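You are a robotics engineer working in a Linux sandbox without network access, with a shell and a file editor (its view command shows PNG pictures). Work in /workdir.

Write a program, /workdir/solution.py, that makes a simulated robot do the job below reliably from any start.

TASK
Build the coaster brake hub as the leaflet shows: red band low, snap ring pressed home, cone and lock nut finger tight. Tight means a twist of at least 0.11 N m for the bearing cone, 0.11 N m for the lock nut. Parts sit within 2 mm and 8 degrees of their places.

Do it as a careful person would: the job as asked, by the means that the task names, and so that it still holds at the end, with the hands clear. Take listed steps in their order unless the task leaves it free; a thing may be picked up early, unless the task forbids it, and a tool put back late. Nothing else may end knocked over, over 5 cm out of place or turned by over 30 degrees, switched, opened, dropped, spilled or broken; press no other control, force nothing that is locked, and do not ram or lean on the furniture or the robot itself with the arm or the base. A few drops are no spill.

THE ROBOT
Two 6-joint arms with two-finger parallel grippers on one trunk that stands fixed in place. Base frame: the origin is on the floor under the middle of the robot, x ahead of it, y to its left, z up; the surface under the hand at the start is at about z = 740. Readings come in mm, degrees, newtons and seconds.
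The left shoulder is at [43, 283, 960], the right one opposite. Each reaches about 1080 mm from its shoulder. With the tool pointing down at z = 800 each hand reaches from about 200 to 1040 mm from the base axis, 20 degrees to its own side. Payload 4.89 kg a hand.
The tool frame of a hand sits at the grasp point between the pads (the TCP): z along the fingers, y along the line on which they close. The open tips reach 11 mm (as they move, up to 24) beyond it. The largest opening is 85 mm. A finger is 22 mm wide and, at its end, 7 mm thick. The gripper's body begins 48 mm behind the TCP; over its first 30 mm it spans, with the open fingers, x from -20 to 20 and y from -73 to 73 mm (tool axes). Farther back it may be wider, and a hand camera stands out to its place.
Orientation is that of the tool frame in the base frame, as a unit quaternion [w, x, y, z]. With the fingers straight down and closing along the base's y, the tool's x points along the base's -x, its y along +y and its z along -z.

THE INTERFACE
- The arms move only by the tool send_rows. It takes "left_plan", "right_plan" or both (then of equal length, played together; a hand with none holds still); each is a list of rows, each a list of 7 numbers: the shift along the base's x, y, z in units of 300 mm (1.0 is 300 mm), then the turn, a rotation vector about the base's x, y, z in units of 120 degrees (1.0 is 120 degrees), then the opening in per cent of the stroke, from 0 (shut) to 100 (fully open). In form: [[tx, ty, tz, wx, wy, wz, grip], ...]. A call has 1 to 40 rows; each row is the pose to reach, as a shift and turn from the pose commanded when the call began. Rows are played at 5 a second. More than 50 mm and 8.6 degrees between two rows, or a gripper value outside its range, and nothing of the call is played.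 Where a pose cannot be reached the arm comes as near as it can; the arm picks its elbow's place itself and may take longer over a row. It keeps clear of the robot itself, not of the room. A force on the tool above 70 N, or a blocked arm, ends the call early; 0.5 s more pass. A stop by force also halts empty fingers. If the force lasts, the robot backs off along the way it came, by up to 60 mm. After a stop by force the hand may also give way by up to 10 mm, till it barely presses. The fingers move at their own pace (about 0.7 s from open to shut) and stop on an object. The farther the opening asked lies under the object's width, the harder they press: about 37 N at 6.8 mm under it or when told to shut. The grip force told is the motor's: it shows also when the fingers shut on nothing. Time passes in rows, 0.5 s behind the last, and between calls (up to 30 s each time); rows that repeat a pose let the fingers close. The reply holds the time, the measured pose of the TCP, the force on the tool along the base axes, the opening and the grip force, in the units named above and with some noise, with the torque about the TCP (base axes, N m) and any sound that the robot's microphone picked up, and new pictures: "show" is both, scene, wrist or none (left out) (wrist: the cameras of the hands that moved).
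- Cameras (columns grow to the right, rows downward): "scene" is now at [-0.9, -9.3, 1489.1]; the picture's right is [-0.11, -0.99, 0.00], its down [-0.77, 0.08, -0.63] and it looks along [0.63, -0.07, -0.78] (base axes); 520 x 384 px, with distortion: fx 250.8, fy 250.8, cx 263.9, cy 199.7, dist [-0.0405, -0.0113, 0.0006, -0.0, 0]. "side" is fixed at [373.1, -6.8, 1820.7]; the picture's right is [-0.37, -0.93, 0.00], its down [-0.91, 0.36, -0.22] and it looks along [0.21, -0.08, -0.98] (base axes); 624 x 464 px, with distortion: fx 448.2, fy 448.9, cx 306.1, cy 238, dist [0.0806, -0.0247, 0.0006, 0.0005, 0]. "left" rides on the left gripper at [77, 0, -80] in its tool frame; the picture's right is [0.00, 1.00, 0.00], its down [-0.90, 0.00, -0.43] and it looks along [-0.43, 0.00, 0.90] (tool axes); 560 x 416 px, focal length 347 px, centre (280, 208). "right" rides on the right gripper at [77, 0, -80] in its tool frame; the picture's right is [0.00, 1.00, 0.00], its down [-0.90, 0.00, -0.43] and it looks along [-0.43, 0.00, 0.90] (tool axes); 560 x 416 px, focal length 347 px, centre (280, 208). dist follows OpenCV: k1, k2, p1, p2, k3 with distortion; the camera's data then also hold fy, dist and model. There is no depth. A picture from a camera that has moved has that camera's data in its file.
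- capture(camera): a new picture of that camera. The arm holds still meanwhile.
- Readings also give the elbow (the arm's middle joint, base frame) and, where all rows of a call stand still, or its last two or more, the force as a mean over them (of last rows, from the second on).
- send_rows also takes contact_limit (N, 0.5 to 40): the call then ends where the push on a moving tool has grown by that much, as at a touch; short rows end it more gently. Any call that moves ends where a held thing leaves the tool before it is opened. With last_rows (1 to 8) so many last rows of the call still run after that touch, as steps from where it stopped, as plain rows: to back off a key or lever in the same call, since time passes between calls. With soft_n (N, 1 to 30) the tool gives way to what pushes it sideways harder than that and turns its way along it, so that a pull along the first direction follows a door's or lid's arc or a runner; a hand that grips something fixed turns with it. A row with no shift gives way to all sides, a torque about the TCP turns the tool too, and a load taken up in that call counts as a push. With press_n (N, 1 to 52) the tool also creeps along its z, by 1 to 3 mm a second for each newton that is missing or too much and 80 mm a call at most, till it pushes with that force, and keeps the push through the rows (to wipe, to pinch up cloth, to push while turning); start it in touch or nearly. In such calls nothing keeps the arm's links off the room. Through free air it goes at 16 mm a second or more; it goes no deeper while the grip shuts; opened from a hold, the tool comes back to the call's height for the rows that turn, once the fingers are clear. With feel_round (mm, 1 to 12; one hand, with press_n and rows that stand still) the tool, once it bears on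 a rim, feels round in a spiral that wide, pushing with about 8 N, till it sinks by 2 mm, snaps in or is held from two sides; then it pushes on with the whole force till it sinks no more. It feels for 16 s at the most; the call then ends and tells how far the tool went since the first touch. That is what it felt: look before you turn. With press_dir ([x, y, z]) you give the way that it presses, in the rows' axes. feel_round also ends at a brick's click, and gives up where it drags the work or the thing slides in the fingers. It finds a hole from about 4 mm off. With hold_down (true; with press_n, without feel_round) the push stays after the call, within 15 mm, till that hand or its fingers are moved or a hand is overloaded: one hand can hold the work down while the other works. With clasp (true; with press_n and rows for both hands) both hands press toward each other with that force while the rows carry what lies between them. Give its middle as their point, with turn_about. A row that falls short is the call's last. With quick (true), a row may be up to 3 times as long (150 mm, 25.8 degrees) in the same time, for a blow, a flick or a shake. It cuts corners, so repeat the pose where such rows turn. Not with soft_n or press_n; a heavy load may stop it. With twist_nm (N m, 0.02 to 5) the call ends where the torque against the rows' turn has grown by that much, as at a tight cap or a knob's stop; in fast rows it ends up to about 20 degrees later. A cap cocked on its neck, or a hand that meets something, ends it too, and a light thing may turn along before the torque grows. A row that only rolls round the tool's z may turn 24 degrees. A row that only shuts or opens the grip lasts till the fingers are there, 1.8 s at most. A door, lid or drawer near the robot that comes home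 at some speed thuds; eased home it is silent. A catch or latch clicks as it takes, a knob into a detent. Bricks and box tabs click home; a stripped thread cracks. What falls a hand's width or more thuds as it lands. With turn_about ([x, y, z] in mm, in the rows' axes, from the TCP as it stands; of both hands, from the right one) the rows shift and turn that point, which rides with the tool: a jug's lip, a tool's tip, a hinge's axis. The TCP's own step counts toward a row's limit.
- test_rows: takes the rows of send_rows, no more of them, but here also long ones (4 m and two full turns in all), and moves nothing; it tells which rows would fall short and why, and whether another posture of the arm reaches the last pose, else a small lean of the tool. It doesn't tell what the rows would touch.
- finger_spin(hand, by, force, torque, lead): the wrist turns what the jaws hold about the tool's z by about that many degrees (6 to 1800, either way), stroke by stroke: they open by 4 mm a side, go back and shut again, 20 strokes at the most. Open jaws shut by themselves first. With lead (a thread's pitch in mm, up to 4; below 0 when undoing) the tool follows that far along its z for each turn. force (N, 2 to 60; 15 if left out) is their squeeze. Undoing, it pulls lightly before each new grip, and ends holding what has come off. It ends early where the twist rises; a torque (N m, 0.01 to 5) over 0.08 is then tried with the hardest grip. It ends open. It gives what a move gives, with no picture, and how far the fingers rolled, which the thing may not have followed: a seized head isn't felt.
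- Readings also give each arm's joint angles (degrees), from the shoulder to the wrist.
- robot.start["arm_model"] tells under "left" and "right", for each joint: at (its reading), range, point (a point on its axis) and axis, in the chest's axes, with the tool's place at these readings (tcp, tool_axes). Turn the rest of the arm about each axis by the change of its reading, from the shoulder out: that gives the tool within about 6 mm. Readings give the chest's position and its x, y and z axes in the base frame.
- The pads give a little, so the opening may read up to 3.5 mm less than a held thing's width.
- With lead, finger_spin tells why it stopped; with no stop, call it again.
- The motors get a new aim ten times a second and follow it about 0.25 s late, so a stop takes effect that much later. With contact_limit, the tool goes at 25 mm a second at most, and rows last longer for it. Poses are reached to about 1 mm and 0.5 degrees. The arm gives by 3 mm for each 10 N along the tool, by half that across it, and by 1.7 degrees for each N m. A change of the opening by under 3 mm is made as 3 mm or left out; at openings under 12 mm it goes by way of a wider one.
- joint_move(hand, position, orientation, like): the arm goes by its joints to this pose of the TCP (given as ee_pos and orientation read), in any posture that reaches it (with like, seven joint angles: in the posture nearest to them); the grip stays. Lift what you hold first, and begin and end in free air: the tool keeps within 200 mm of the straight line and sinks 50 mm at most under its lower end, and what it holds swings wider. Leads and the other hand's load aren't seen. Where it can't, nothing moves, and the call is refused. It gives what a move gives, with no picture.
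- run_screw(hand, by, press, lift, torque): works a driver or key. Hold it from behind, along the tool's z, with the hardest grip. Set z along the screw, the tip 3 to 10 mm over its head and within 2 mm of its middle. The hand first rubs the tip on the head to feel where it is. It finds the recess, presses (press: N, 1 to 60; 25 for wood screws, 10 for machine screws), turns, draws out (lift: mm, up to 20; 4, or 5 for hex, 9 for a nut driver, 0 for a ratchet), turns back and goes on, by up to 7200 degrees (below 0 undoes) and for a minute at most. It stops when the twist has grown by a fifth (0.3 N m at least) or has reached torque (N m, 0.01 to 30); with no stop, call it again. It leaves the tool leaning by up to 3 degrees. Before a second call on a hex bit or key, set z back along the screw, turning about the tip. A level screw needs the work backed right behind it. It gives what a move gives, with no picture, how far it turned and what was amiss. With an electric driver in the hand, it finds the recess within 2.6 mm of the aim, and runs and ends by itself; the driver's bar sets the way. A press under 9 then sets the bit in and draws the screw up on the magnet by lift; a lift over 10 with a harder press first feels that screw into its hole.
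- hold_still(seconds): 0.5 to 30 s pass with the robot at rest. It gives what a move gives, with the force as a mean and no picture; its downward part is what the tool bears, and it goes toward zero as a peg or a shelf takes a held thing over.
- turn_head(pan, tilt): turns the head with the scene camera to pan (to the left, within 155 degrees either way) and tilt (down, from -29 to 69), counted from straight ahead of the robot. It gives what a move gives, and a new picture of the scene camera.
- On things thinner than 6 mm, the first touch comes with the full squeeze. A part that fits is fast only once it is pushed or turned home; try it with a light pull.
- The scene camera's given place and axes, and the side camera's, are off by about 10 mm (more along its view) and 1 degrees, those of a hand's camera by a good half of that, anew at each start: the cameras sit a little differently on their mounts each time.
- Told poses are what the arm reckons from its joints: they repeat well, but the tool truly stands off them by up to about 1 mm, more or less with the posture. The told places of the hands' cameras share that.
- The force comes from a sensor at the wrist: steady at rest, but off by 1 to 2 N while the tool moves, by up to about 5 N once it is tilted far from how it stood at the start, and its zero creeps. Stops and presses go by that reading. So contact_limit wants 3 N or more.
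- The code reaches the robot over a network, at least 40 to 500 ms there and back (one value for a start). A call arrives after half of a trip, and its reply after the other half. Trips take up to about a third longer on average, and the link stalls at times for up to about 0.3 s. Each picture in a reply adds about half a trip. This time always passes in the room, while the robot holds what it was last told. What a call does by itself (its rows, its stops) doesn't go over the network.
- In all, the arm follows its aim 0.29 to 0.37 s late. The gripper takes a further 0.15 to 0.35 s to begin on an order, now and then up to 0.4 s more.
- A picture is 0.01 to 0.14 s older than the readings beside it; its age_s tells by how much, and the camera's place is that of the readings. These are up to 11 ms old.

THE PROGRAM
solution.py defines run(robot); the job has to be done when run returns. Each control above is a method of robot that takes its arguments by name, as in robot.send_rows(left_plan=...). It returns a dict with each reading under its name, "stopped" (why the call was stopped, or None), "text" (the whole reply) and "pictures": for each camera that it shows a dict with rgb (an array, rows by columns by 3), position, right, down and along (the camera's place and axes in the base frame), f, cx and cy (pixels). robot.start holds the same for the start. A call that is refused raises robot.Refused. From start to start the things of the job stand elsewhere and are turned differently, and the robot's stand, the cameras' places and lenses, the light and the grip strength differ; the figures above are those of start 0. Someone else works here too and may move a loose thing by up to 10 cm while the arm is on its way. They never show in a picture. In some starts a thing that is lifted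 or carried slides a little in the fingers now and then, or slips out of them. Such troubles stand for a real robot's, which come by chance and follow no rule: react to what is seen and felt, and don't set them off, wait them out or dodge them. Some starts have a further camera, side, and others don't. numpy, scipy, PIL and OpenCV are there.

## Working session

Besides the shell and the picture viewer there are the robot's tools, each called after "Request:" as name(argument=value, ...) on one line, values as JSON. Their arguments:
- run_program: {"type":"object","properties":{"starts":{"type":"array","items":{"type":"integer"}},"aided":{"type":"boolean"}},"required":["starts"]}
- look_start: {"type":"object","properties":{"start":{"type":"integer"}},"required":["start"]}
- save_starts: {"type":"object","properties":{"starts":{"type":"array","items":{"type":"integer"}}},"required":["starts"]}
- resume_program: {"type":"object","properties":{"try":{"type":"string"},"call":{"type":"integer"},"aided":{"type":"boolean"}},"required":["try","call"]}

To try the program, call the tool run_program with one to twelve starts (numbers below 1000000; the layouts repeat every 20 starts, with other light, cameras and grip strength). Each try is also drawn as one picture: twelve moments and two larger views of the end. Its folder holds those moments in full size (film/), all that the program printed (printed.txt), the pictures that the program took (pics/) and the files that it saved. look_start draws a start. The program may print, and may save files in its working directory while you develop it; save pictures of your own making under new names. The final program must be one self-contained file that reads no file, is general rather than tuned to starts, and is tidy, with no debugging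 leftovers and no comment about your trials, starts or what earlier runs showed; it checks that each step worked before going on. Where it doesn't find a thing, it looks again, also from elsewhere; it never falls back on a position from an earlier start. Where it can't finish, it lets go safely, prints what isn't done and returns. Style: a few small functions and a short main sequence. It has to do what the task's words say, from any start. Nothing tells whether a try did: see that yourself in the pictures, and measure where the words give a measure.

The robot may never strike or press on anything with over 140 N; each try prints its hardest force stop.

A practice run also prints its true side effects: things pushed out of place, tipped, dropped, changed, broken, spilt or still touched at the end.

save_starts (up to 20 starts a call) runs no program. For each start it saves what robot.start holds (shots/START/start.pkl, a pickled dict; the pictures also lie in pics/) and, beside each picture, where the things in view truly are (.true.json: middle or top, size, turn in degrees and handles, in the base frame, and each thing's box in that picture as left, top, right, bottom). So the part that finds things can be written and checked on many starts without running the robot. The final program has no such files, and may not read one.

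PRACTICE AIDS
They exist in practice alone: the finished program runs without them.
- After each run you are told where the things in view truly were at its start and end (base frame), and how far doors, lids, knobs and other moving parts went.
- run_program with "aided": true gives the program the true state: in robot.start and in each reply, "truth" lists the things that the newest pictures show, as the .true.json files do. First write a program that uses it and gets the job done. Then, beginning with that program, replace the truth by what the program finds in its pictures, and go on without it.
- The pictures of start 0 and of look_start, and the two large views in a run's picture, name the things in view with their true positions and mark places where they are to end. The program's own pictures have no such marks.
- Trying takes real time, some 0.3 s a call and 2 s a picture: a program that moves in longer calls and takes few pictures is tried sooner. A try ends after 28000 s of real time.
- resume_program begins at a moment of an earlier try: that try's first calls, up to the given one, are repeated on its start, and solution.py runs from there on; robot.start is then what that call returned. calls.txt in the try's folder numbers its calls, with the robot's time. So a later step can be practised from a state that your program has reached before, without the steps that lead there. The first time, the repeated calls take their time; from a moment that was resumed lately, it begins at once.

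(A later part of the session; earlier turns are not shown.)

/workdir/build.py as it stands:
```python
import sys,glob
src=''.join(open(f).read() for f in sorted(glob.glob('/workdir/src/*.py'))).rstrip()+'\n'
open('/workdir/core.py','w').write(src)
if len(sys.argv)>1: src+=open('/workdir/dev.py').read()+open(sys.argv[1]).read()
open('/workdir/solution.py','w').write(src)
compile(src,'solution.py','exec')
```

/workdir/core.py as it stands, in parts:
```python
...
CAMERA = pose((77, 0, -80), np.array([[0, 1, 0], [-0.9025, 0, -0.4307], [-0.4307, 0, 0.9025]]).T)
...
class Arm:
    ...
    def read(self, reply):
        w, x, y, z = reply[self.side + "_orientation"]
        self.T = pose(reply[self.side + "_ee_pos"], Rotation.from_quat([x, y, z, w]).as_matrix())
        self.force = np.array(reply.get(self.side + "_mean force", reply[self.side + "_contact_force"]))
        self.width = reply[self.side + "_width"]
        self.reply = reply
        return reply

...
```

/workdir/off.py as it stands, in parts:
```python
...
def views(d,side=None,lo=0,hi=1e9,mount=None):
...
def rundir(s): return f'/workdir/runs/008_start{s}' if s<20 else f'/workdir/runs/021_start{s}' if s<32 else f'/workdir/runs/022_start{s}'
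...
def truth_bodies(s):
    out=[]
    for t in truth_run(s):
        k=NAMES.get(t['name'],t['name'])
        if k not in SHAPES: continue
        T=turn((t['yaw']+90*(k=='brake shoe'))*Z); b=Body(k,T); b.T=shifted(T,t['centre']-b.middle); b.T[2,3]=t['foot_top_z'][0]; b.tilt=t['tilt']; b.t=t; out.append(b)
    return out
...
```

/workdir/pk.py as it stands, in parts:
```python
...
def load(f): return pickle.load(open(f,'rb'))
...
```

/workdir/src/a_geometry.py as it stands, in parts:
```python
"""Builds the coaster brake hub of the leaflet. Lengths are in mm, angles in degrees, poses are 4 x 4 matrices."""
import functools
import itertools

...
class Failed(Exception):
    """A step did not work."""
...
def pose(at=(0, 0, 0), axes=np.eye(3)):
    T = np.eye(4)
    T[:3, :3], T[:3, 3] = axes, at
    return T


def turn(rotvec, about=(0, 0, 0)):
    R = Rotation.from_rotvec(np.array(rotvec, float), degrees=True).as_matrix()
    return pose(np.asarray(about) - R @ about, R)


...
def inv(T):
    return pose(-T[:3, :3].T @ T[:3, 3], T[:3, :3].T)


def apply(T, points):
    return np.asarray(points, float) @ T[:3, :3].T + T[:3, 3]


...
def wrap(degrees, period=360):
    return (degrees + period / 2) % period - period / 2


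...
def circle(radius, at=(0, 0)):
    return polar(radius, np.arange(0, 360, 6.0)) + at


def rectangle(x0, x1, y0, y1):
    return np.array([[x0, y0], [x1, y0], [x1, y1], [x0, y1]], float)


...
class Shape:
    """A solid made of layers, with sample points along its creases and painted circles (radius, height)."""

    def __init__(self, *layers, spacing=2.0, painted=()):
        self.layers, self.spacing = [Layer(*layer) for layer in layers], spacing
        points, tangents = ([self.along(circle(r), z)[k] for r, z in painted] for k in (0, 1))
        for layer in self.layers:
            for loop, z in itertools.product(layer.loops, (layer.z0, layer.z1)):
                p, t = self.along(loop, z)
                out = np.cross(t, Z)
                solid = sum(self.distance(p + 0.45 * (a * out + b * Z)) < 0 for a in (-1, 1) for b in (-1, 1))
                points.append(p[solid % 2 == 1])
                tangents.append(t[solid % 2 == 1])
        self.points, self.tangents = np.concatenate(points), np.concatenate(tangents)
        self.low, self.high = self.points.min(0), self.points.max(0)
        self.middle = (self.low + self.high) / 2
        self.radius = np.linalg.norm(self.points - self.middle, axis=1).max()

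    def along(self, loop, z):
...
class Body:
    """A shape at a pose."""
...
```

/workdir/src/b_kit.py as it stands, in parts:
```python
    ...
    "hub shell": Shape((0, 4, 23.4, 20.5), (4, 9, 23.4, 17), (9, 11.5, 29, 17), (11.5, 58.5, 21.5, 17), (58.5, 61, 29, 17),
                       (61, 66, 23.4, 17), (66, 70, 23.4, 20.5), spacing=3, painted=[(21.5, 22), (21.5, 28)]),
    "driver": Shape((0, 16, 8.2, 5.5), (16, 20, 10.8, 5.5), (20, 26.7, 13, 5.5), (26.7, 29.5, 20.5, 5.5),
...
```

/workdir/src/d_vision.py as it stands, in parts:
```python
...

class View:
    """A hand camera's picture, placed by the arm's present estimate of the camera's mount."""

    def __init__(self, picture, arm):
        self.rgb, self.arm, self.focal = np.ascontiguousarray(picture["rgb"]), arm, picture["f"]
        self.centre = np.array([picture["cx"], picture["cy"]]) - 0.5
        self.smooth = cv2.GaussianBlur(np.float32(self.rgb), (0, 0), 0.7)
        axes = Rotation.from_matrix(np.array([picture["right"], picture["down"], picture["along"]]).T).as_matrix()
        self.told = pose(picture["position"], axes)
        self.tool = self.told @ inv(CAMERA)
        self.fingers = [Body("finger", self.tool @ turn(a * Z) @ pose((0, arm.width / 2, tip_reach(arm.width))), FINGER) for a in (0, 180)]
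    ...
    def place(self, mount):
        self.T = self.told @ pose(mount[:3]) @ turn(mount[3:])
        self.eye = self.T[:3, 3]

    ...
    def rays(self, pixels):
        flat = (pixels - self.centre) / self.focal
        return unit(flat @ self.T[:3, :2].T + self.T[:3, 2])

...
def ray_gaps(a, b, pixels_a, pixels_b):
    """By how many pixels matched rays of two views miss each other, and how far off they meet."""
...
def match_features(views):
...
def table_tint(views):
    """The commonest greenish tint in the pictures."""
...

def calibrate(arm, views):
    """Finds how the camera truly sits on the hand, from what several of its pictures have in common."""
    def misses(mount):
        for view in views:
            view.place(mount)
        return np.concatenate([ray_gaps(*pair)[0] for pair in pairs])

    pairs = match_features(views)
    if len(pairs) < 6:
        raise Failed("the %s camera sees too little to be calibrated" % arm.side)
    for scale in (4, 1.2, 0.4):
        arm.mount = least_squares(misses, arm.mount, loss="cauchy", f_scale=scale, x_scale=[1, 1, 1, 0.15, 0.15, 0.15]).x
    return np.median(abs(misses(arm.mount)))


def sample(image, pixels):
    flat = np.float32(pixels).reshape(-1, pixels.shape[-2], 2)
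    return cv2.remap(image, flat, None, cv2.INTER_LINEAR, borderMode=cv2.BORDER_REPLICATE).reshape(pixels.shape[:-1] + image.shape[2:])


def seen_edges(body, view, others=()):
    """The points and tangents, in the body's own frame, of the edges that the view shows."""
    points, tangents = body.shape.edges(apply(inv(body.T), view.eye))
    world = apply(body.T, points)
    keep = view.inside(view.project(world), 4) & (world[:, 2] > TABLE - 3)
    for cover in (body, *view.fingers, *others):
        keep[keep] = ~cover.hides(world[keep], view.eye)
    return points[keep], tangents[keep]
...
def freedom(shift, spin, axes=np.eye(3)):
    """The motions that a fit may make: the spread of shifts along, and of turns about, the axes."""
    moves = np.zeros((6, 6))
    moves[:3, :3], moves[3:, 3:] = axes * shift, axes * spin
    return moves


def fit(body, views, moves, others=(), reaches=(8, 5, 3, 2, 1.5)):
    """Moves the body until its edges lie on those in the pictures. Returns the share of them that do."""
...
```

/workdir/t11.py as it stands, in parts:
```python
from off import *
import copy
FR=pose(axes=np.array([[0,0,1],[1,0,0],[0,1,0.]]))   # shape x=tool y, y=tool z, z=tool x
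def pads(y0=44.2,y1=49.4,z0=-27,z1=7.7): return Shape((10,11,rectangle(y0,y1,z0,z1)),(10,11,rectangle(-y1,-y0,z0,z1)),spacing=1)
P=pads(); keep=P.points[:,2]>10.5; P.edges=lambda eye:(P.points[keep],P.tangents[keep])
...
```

```bash
cd /workdir && python3 - <<'E'
s=open('src/a_geometry.py').read()
s=s.replace('''    """A solid made of layers, with sample points along its creases and painted circles (radius, height)."""''','''    """A solid made of layers, with sample points along its creases and along painted loops (outline, height)."""''')
s=s.replace("[self.along(circle(r), z)[k] for r, z in painted]","[self.along(loop, z)[k] for loop, z in painted]")
s=s.replace("import functools\n","import copy\nimport functools\n")
open('src/a_geometry.py','w').write(s)
s=open('src/b_kit.py').read()
s=s.replace("painted=[(21.5, 22), (21.5, 28)]","painted=[(circle(21.5), z) for z in (22, 28)]")
open('src/b_kit.py','w').write(s)
s=open('src/d_vision.py').read()
s=s.replace('''

class View:''','''
# The bright flanks of the open fingers, drawn in the tool's y and z.
FLANKS = Shape(spacing=1, painted=[(rectangle(y, y + 5.2, -26.4, 7.8), 10.9) for y in (44.2, -49.4)])


class View:''',1)
i=s.index('def calibrate(arm'); j=s.index('def sample(')
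s=s[:i]+'''def calibrate(arm, views):
    """Finds how the camera truly sits on the hand, from what its pictures have in common and from the open fingers in them."""
    def misses(mount):
        for view in views:
            view.place(mount)
        return np.concatenate([ray_gaps(*pair)[0] for pair in pairs])

    def anchored(spin):
        return np.r_[apply(inv(CAMERA) @ frame, FLANKS.middle) - apply(turn(spin), seen), spin]

    pairs, still, frame = match_features(views), copy.copy(views[0]), pose(axes=np.array([Y, Z, X]).T)
    if len(pairs) < 6:
        raise Failed("the %s camera sees too little to be calibrated" % arm.side)
    for scale in (4, 1.2, 0.4):
        arm.mount = least_squares(misses, arm.mount, loss="cauchy", f_scale=scale, x_scale=[1, 1, 1, 0.15, 0.15, 0.15]).x
    still.smooth, still.fingers = np.mean([view.smooth for view in views], 0), []
    for _ in range(2):
        still.place(arm.mount)
        flanks = [Body("flanks", still.tool @ pose(at) @ frame, FLANKS) for at in (0 * X, X * 2, -X * 2, Z * 2, -Z * 2)]
        best = max(flanks, key=lambda body: fit(body, [still], freedom([4, 4, 4], [0, 0, 0])))
        seen = apply(inv(still.T), best.middle)
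        arm.mount = anchored(least_squares(lambda spin: misses(anchored(spin)), arm.mount[3:], loss="cauchy", f_scale=0.4).x)
    arm.table_tint = table_tint(views)
    return np.median(abs(misses(arm.mount)))


'''+s[j:]
open('src/d_vision.py','w').write(s)
E
python3 build.py; cat > t13.py <<'E'
from off import *
import sys
M={}
for s in map(int,sys.argv[1:]):
    V=views(rundir(s)); TB=truth_bodies(s)
    for side in ('left','right'):
        VV=[v for v in V if v.arm.side==side]; a=VV[0].arm; m0=a.mount.copy(); pr=match_features(VV); row=[]
        for k in range(2):
            if k: a.mount=np.zeros(6); r=calibrate(a,VV)
            zs=np.concatenate([a_.eye[2]+a_.rays(u)[:,2]*ray_gaps(a_,b_,u,w)[1][0] for a_,b_,u,w in pr]); z=np.median(zs[abs(zs-740)<6])
            F=Body('fixture',pickle.load(open(f'/tmp/world{s}.pkl','rb'))[2][1]); fit(F,VV,freedom([3,3,3],[0,0,3]))
            row+=[z-740,*wrap(F.T[:3,3]-[0,-10,740],50)]
        M[s,side]=(a.mount,row,a.mount-m0,r)
pickle.dump(M,open('/tmp/cal%s.pkl'%sys.argv[1],'wb'))
E
export OMP_NUM_THREADS=1 OPENBLAS_NUM_THREADS=1; (python3 t13.py 20 21 22 23 24 25 26 27 28 29 & python3 t13.py 30 31 32 33 34 35 36 37 38 39; wait); python3 -c "
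from off import *
M={**pickle.load(open('/tmp/cal20.pkl','rb')),**pickle.load(open('/tmp/cal30.pkl','rb'))}
R=np.array([m[1] for m in M.values()]); print(R.mean(0),R.std(0),abs(R).max(0),sep='\n'); D=np.array([m[2] for m in M.values()]); print(D.std(0),abs(D).max(0)); print(np.array([m[3] for m in M.values()]))
print((R[::2]-R[1::2]).std(0))"
```

```text
[-0.12  0.29 -0.03 -0.23 -0.02  0.26 -0.03 -0.08]
[0.62 0.77 0.68 0.76 0.71 0.76 0.69 0.78]
[1.91 1.87 1.85 2.13 2.8  1.86 1.88 2.43]
[0.28 0.93 0.58 0.12 0.03 0.01] [0.7  3.41 2.59 0.43 0.08 0.02]
[0.22 0.29 0.31 0.28 0.25 0.29 0.4  0.22 0.27 0.4  0.29 0.33 0.37 0.59 0.51 0.23 0.3  0.3  0.31 0.55 0.3  0.57 0.19 0.27 0.42 0.3  0.46 0.61 0.45 0.2  0.37
 0.28 0.3  0.21 0.22 0.4  0.2  0.47 0.47 0.32]
[0.61 0.62 0.59 0.84 0.92 0.64 0.63 1.03]
```

```bash
cd /workdir
sed -n 1,200p exp/r1.py; sed -n 1,40p exp/r2.py | head -30; cat exp/m5.py exp/m7.py | cut -c1-220
```

```text
def run(robot):
    robot = Rec(robot); L, R, W = setup0(robot)
    R.opening = 7
    home = hand_pose((550.7, -166.3, 929.7), 90, 28)
    R.aim = R.T
    A = np.array([550.6, -161.4, 0])
    def inhand():
        v = R.photo(); m = Body('clutch spring', v.tool @ inv(home) @ pose(A + 901 * Z)); m0 = m.T
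        s = fit(m, [v], freedom([1.5, .5, 1.5], [.5, 8, .5], v.tool[:3, :3]))
        print('   in hand %.2f' % s, m.T[:3, 3] - m0[:3, 3], rotvec(m.T @ inv(m0)))
    inhand()
    for mode, off in (('lim', (0, 0)), ('lim', (1.5, 0)), ('lim', (0, 1.5)), ('lim', (0, -1.5)), ('feel', (2.5, 0)), ('feel', (0, 2.5)), ('feel', (0, -3))):
        R.go(shifted(home, [*off, -3]), 10)
        if mode == 'lim':
            r = R.line(shifted(R.aim, -15 * Z), 2, contact_limit=10)
        else:
            r = R.play([R.aim] * 2, press_n=4, feel_round=4, press_dir=[0, 0, -1])
        print(mode, off, r, R.T[:3, 3] - home[:3, 3], R.force, R.reply['text'].split('\n')[-3:] if mode == 'feel' else '')
        inhand()
        R.line(shifted(R.aim, (home[2, 3] + 10 - R.aim[2, 3]) * Z), 10)
def run(robot):
    robot = Rec(robot); L, R, W = setup0(robot)
    R.opening = 40
    R.go(shifted(R.aim, -60 * R.aim[:3, 2])); home = hand_pose((550, -160, 1000), 15, 0)
    R.go(home)
    def e(): return R.T[:3, 3] - R.aim[:3, 3]
    for ax in (X, Y):
        out = []
        for d in [0.25] * 6 + [-0.25] * 8:
            R.play([shifted(R.aim, d * ax)]); out.append((R.T[:3, 3] - home[:3, 3]) @ ax)
        print('steps', np.array(out)); R.go(shifted(home, 20 * Z)); R.go(home)
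    rng = np.random.default_rng(0)
    for name, step, kw in (('fast', 20, {}), ('slow', 2, {}), ('guard', 4, dict(contact_limit=8))):
        out = []
        for k in range(6):
            off = np.r_[rng.uniform(-1, 1, 2), 0]
            R.line(shifted(home, off + 20 * Z), rest=0); R.line(shifted(home, off), step, rest=1, **kw); out.append(e())
        print(name, np.array(out).T)
    out = []
    for k in range(10):
        R.line(shifted(R.aim, -3 * Z), 2, rest=0, contact_limit=8); out.append(e())
    print('down', np.array(out).T)
    out = []
    for k in range(8):
        goal = shifted(R.aim, np.r_[rng.uniform(-1, 1, 2), 0])
        R.play([shifted(goal, [*polar(r, a), 0]) for r, a in zip(np.linspace(1.2, 0.2, 12), np.arange(12) * 90)] + [goal]); out.append(e())
    print('dither', np.array(out).T)
def say(R): return [l for l in R.reply['text'].split('\n') if not l.startswith(('left_', 'right_', 'chest', 'head', 'time_s', 'stops so'))]
def run(robot):
    robot = Rec(robot); L, R, W = setup0(robot)
    A = stack(W, 'snap'); R.opening = 50
    R.grip(36.5)
    T = hand_pose(A[:3, 3] + (124.5 + tip_reach(36.5)) * Z, 15)
    R.travel(shifted(T, 45 * Z), list(W.values())); R.go(shifted(T, 2.5 * Z), 5); settle(R, T)
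    print(R.width, R.line(shifted(R.aim, -4 * Z), 0.4, contact_limit=4), R.T[:3, 3] - T[:3, 3], R.force)
    for f in (15, 30, 50):
        r = R.play([R.aim] * 10, press_n=f); print('press', f, R.T[:3, 3] - T[:3, 3], R.force, say(R))
        if 'click' in R.reply['text']: break
    R.photo()
    R.line(shifted(R.aim, 50 * Z), 5); print(truth_of(robot.capture(camera='scene'), 'snap ring'))
    for key, seat, lift in (('sbr', 120.5, 2), ('bc', 156, 0)):
        b = W[key]; rest = [v for k, v in W.items() if k != key]
        if key == 'sbr': look(R, b.middle, list(W.values()), 140, 2, (40, 20))
        goals = [A @ pose((0, 0, seat + lift)) @ turn(y * Z) for y in range(0, 360, 15)]
        g, goal = pick(robot, [R], W, key, goals, (0, 0))
        R.travel(shifted(goal @ inv(R.held.T), (162 - seat) * Z), rest)
        tool = aligned(R, inhand(R), goal)
        if key == 'sbr':
            R.go(shifted(tool, 4 * Z), 5); settle(R, tool); R.line(shifted(R.aim, -4 * Z), 1, contact_limit=4); print(R.T[:3, 3] - tool[:3, 3], R.force)
            release(robot, R, g, b.kind); b.T = shifted(goal, -lift * Z)
            V = look(R, A[:3, 3] + 120 * Z, list(W.values()), 150, 2, (-10, 20, 40))
        else:
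            R.go(shifted(tool, 2 * Z), 5); settle(R, tool)
            for k in range(5):
                r = R.line(shifted(R.aim, -2 * Z), 0.5, rest=2, contact_limit=6); print('  step', r, R.T[:3, 3] - tool[:3, 3], R.force, say(R))
                if r: break
            R.photo()
def run(robot):
    robot = Rec(robot); L, R, W = setup0(robot)
    A = stack(W, 'bc'); R.opening = 37.6
    R.go(shifted(R.aim, 60 * Z), 10)
    key, seat = 'nut', 156
    b = W[key]; rest = [v for k, v in W.items() if k != key]
    goals = [A @ pose((0, 0, seat)) @ turn(y * Z) for y in range(0, 360, 15)]
    g, goal = pick(robot, [R], W, key, goals, (0, 0))
    R.travel(shifted(goal @ inv(R.held.T), 6 * Z), rest)
    tool = aligned(R, inhand(R), goal)
    R.go(shifted(tool, 2 * Z), 5); settle(R, tool)
    r = R.line(shifted(R.aim, -22 * Z), 0.7, rest=2, contact_limit=6)
    print('  step', r, R.T[:3, 3] - tool[:3, 3], R.force, say(R), truth_of(robot.capture(camera='scene'), 'lock nut'))
    for k in range(4):
        t = R.reply['time_s']
        R.read(robot.finger_spin(hand='right', by=1800, force=15, torque=0.2, lead=1.5)); R.aim = R.T; R.opening = R.width
        print('spin', R.reply['time_s'] - t, R.T[:3, 3], heading(-R.T[:3, 0]), R.width, R.reply['stopped'], say(R), truth_of(robot.capture(camera='scene'), 'lock nut'))
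        if 'twist' in R.reply['text']: break
    R.photo()
    R.grip(10); m0 = np.array(R.reply['right_moment']); print('regrip', R.width, m0)
    for k in range(6):
        R.play([R.aim @ turn(1.0 * Z)] * 3); print(heading(-R.T[:3, 0]).round(2), np.array(R.reply['right_moment']) - m0)
        if abs(R.reply['right_moment'][2] - m0[2]) > 0.2: break
    R.grip(40); R.held = None
    R.go(shifted(R.aim, 60 * Z), 10)
    V = look(R, A[:3, 3] + 130 * Z, list(W.values()), 150, 2, (20, 40))
    park(R, W)
```

```bash
cd /workdir && grep -h "heard\|stopped" runs/01[1-9]_start0/log.txt runs/020_start0/log.txt | sed 's/.*\] //' | cut -c1-260 | sed 's/[0-9.]\+/N/g' | sort | uniq -c | sort -rn | head -14; grep -n -i -A12 "shoe" exp/m1.py | sed -n 1,30p | cut -c1-200; grep -n -B2 -A6 "grip(31)" exp/*.py | cut -c1-220 | head -20
```

```text
      5 stops so far: N, the hardest at N N | stopped in row N (right hand): the force on the tool changed by as much as was asked; the commanded pose now lies on the row's line, as far along as the tool got
      2 stops so far: N, the hardest at N N | stopped in row N (right hand): the force on the tool passed its limit at N N (the readings are from after the stop); the commanded pose is now the measured one
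      2 stops so far: N, the hardest at N N | fingers rolled: N | strokes: N | stopped: the twist at the wrist rose to the torque asked for
      2 stopped in row N (right hand): the force on the tool changed by as much as was asked; the commanded pose now lies on the row's line, as far along as the tool got
      1 | stops so far: N, the hardest at N N | stopped in row N (right hand): the force on the tool passed its limit at N N (the readings are from after the stop); the commanded pose is now the measured one
      1 | stopped in row N (right hand): it sank and bears again, or is held from two sides; the commanded pose is now the measured one
      1 stops so far: N, the hardest at N N | stopped in row N (right hand): the held thing left the tool; the commanded pose is now the measured one
      1 heard: snap | stops so far: N, the hardest at N N
8:    for key, width, h, depth, side, seat in (('ldc', 52, 2, 4.5, 5, 772.5), ('lbr', 40, 3, 3.5, 6, 779.5), ('spring', 15, 9, 4.5, 5, 796), ('shoe', 32, 16, 6, 0, 784), ('shoe2', 32, 16, 6, 0, 784), 
9-        b = W[key]; rest = [v for k, v in W.items() if k != key]
10-        L.travel(hand_pose((400, 520, 1100), 0), list(W.values()))
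11-        V = look(R, b.middle, list(W.values()))
12-        print(key, fit(b, V, freedom([3, 3, 1], [.01, .01, 10]), rest), b.T[:3, 3], heading(b.T[:3, 0]))
13:        if key.startswith('shoe'):
14-            c = apply(b.T, [4.2, 0, h]); y = heading(b.T[:3, 0])
15-            cands = [grasp_at(c, y + 180, 30, width, 4, 7), grasp_at(c, y, -30, width, 4, -7)]
16:            places = [pose(A + seat * Z) @ turn((0 if key == 'shoe' else 180) * Z)]
17-        else:
18-            c = apply(b.T, [0, 0, h])
19-            cands = [grasp_at(c, y, 28, width, depth, side) for y in range(-150, 151, 15)]
20-            places = None
21-        g = R.room(cands, rest, width + 14); print('  rooms', g)
22-        G = cands[np.argmax(np.minimum(g, 3) - np.abs(R.posture(np.array(cands))[1]) / 200)]
23-        R.grip(width + 14)
24-        R.travel(shifted(G, 45 * Z), list(W.values())); R.go(G, 12); settle(R, G, 0.4); R.grip(0); R.grip(0); R.opening = width - 8
25-        held = Body(b.kind, inv(R.T) @ b.T); print('  width', R.width, 'held', held.T[:3, 3], R.force)
26-        R.photo()
27-        R.go(shifted(R.aim, 40 * Z), 10); R.held = held; R.opening = width - 8
28-        v = R.photo(); m = Body(b.kind, v.tool @ held.T); s = fit(m, [v], freedom([1.5, 1, 1.5], [.5, 2, .5], v.tool[:3, :3]))
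--
33:        if not key.startswith('shoe'): goals = [shifted(T, 0) for T in goals]
34-        print('  place rooms', R.room(goals, rest, width + 6)); goal = goals[0]
35:        if key.startswith('shoe'):
36-            out = places[0][:3, 0]; pre = shifted(goal, out * 25 + 30 * Z)
37-        else:
38-            pre = shifted(goal, (901 - seat) * Z)
39-        R.travel(pre, rest)
40-        obs = rest + [Cloud(R)]
```

```bash
cd /workdir && cut -c1-230 exp/m2.py; cut -c1-230 exp/m3.py | head -12; grep -B3 -A1 "held thing left" runs/01*_start0/log.txt | cut -c1-250
```

```text
def run(robot):
    robot = Rec(robot); L, R, W = setup0(robot)
    A = W['fix'].T = pose([550.6, -161.0, 740]) @ turn(90 * Z)
    for key, z in (('ldc', 34), ('lbr', 38), ('spring', 56)): W[key].T = A @ pose((0, 0, z))
    R.opening = 40; W['shoe'].T = A @ pose((0, 0, 45)) @ turn(90 * Z)
    for key, seat in (('shoe2', 45), ('cl', 66)):
        park(L, W); b = W[key]; rest = [v for k, v in W.items() if k != key]
        goals = [A @ pose((0, 0, seat)) @ turn(y * Z) for y in {'shoe': [90], 'shoe2': [-90]}.get(key, range(0, 360, 15))]
        g, goal = pick(robot, [R], W, key, goals)
        held = inhand(R); tool = goal @ inv(R.held.T)
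        out = goal[:3, 0] * key.startswith('shoe')
        R.travel(shifted(tool, (162 - seat) * Z + 6 * out), rest)
        observe(L, R, (R.T @ R.held.T @ pose(b.shape.middle))[:3, 3], rest, 2)
        park(L, W)
        if out.any():
            R.go(shifted(tool, 6 * out + 20 * Z), 15); R.go(shifted(tool, 2 * out + 2 * Z), 4)
            print('  in', R.line(shifted(R.aim, -4 * out), 0.7, contact_limit=4), R.T[:3, 3] - tool[:3, 3], R.force)
            print('  dn', R.line(shifted(R.aim, -4 * Z), 0.7, contact_limit=5), R.T[:3, 3] - tool[:3, 3], R.force)
        else:
            lower(R, tool)
        inhand(R)
        release(robot, R, g, b.kind); b.T = goal
        V = look(R, A[:3, 3] + 60 * Z, list(W.values()), 170, 2, (20, 35))
def run(robot):
    robot = Rec(robot); L, R, W = setup0(robot)
    A = W['fix'].T = pose([550.6, -161.0, 740]) @ turn(90 * Z)
    for key, z, y in (('ldc', 34, 0), ('lbr', 38, 0), ('spring', 56, 0), ('shoe', 45, 90), ('shoe2', 45, -90), ('cl', 67, 0)): W[key].T = A @ pose((0, 0, z)) @ turn(y * Z)
    R.opening = 46
    for key, seat, lift, stops in (('shell', 39, 0, (36,)), ('lbr2', 103, 8, ()), ('driver', 82, 0, (76, 12))):
        b = W[key]; rest = [v for k, v in W.items() if k != key]
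        if key != 'lbr2': look(R, b.middle, list(W.values()), 150, 2, (45, 35, 25))
        goals = [A @ pose((0, 0, seat + lift)) @ turn(y * Z) for y in range(0, 360, 15)]
        g, goal = pick(robot, [R], W, key, goals); goal = shifted(goal, -lift * Z)
        R.travel(shifted(goal @ inv(R.held.T), (162 - seat) * Z), rest)
        tool = aligned(R, inhand(R), goal)
runs/018_start0/log.txt-12 30 739.4 send_rows {'right_plan': 10, 'press_n': 30} [551.4, -160.2, 885.8] 34.3 [-6.1, 0.4, 29.4] [0.04, 0.1, 0.0] heard: snap | stops so far: 3, the hardest at 70 N
runs/018_start0/log.txt-13 41 742.3 send_rows {'right_plan': 10, 'press_n': 50} [551.4, -160.4, 885.5] 35.5 [-10.6, -2.2, 50.0] [0.1, 0.25, 0.01] stops so far: 3, the hardest at 70 N
runs/018_start0/log.txt-14 42 None capture {'camera': 'right'} None None None None taken
runs/018_start0/log.txt:15 50 744.8 send_rows {'right_plan': 12} [550.2, -161.3, 895.5] 36.7 [-0.8, 0.1, -0.3] [-0.02, -0.11, -0.02] stops so far: 3, the hardest at 70 N | stopped in row 7 (right hand): the held thing left the tool; the commanded pos
runs/018_start0/log.txt-16 50 None capture {'camera': 'scene'} None None None None taken
```

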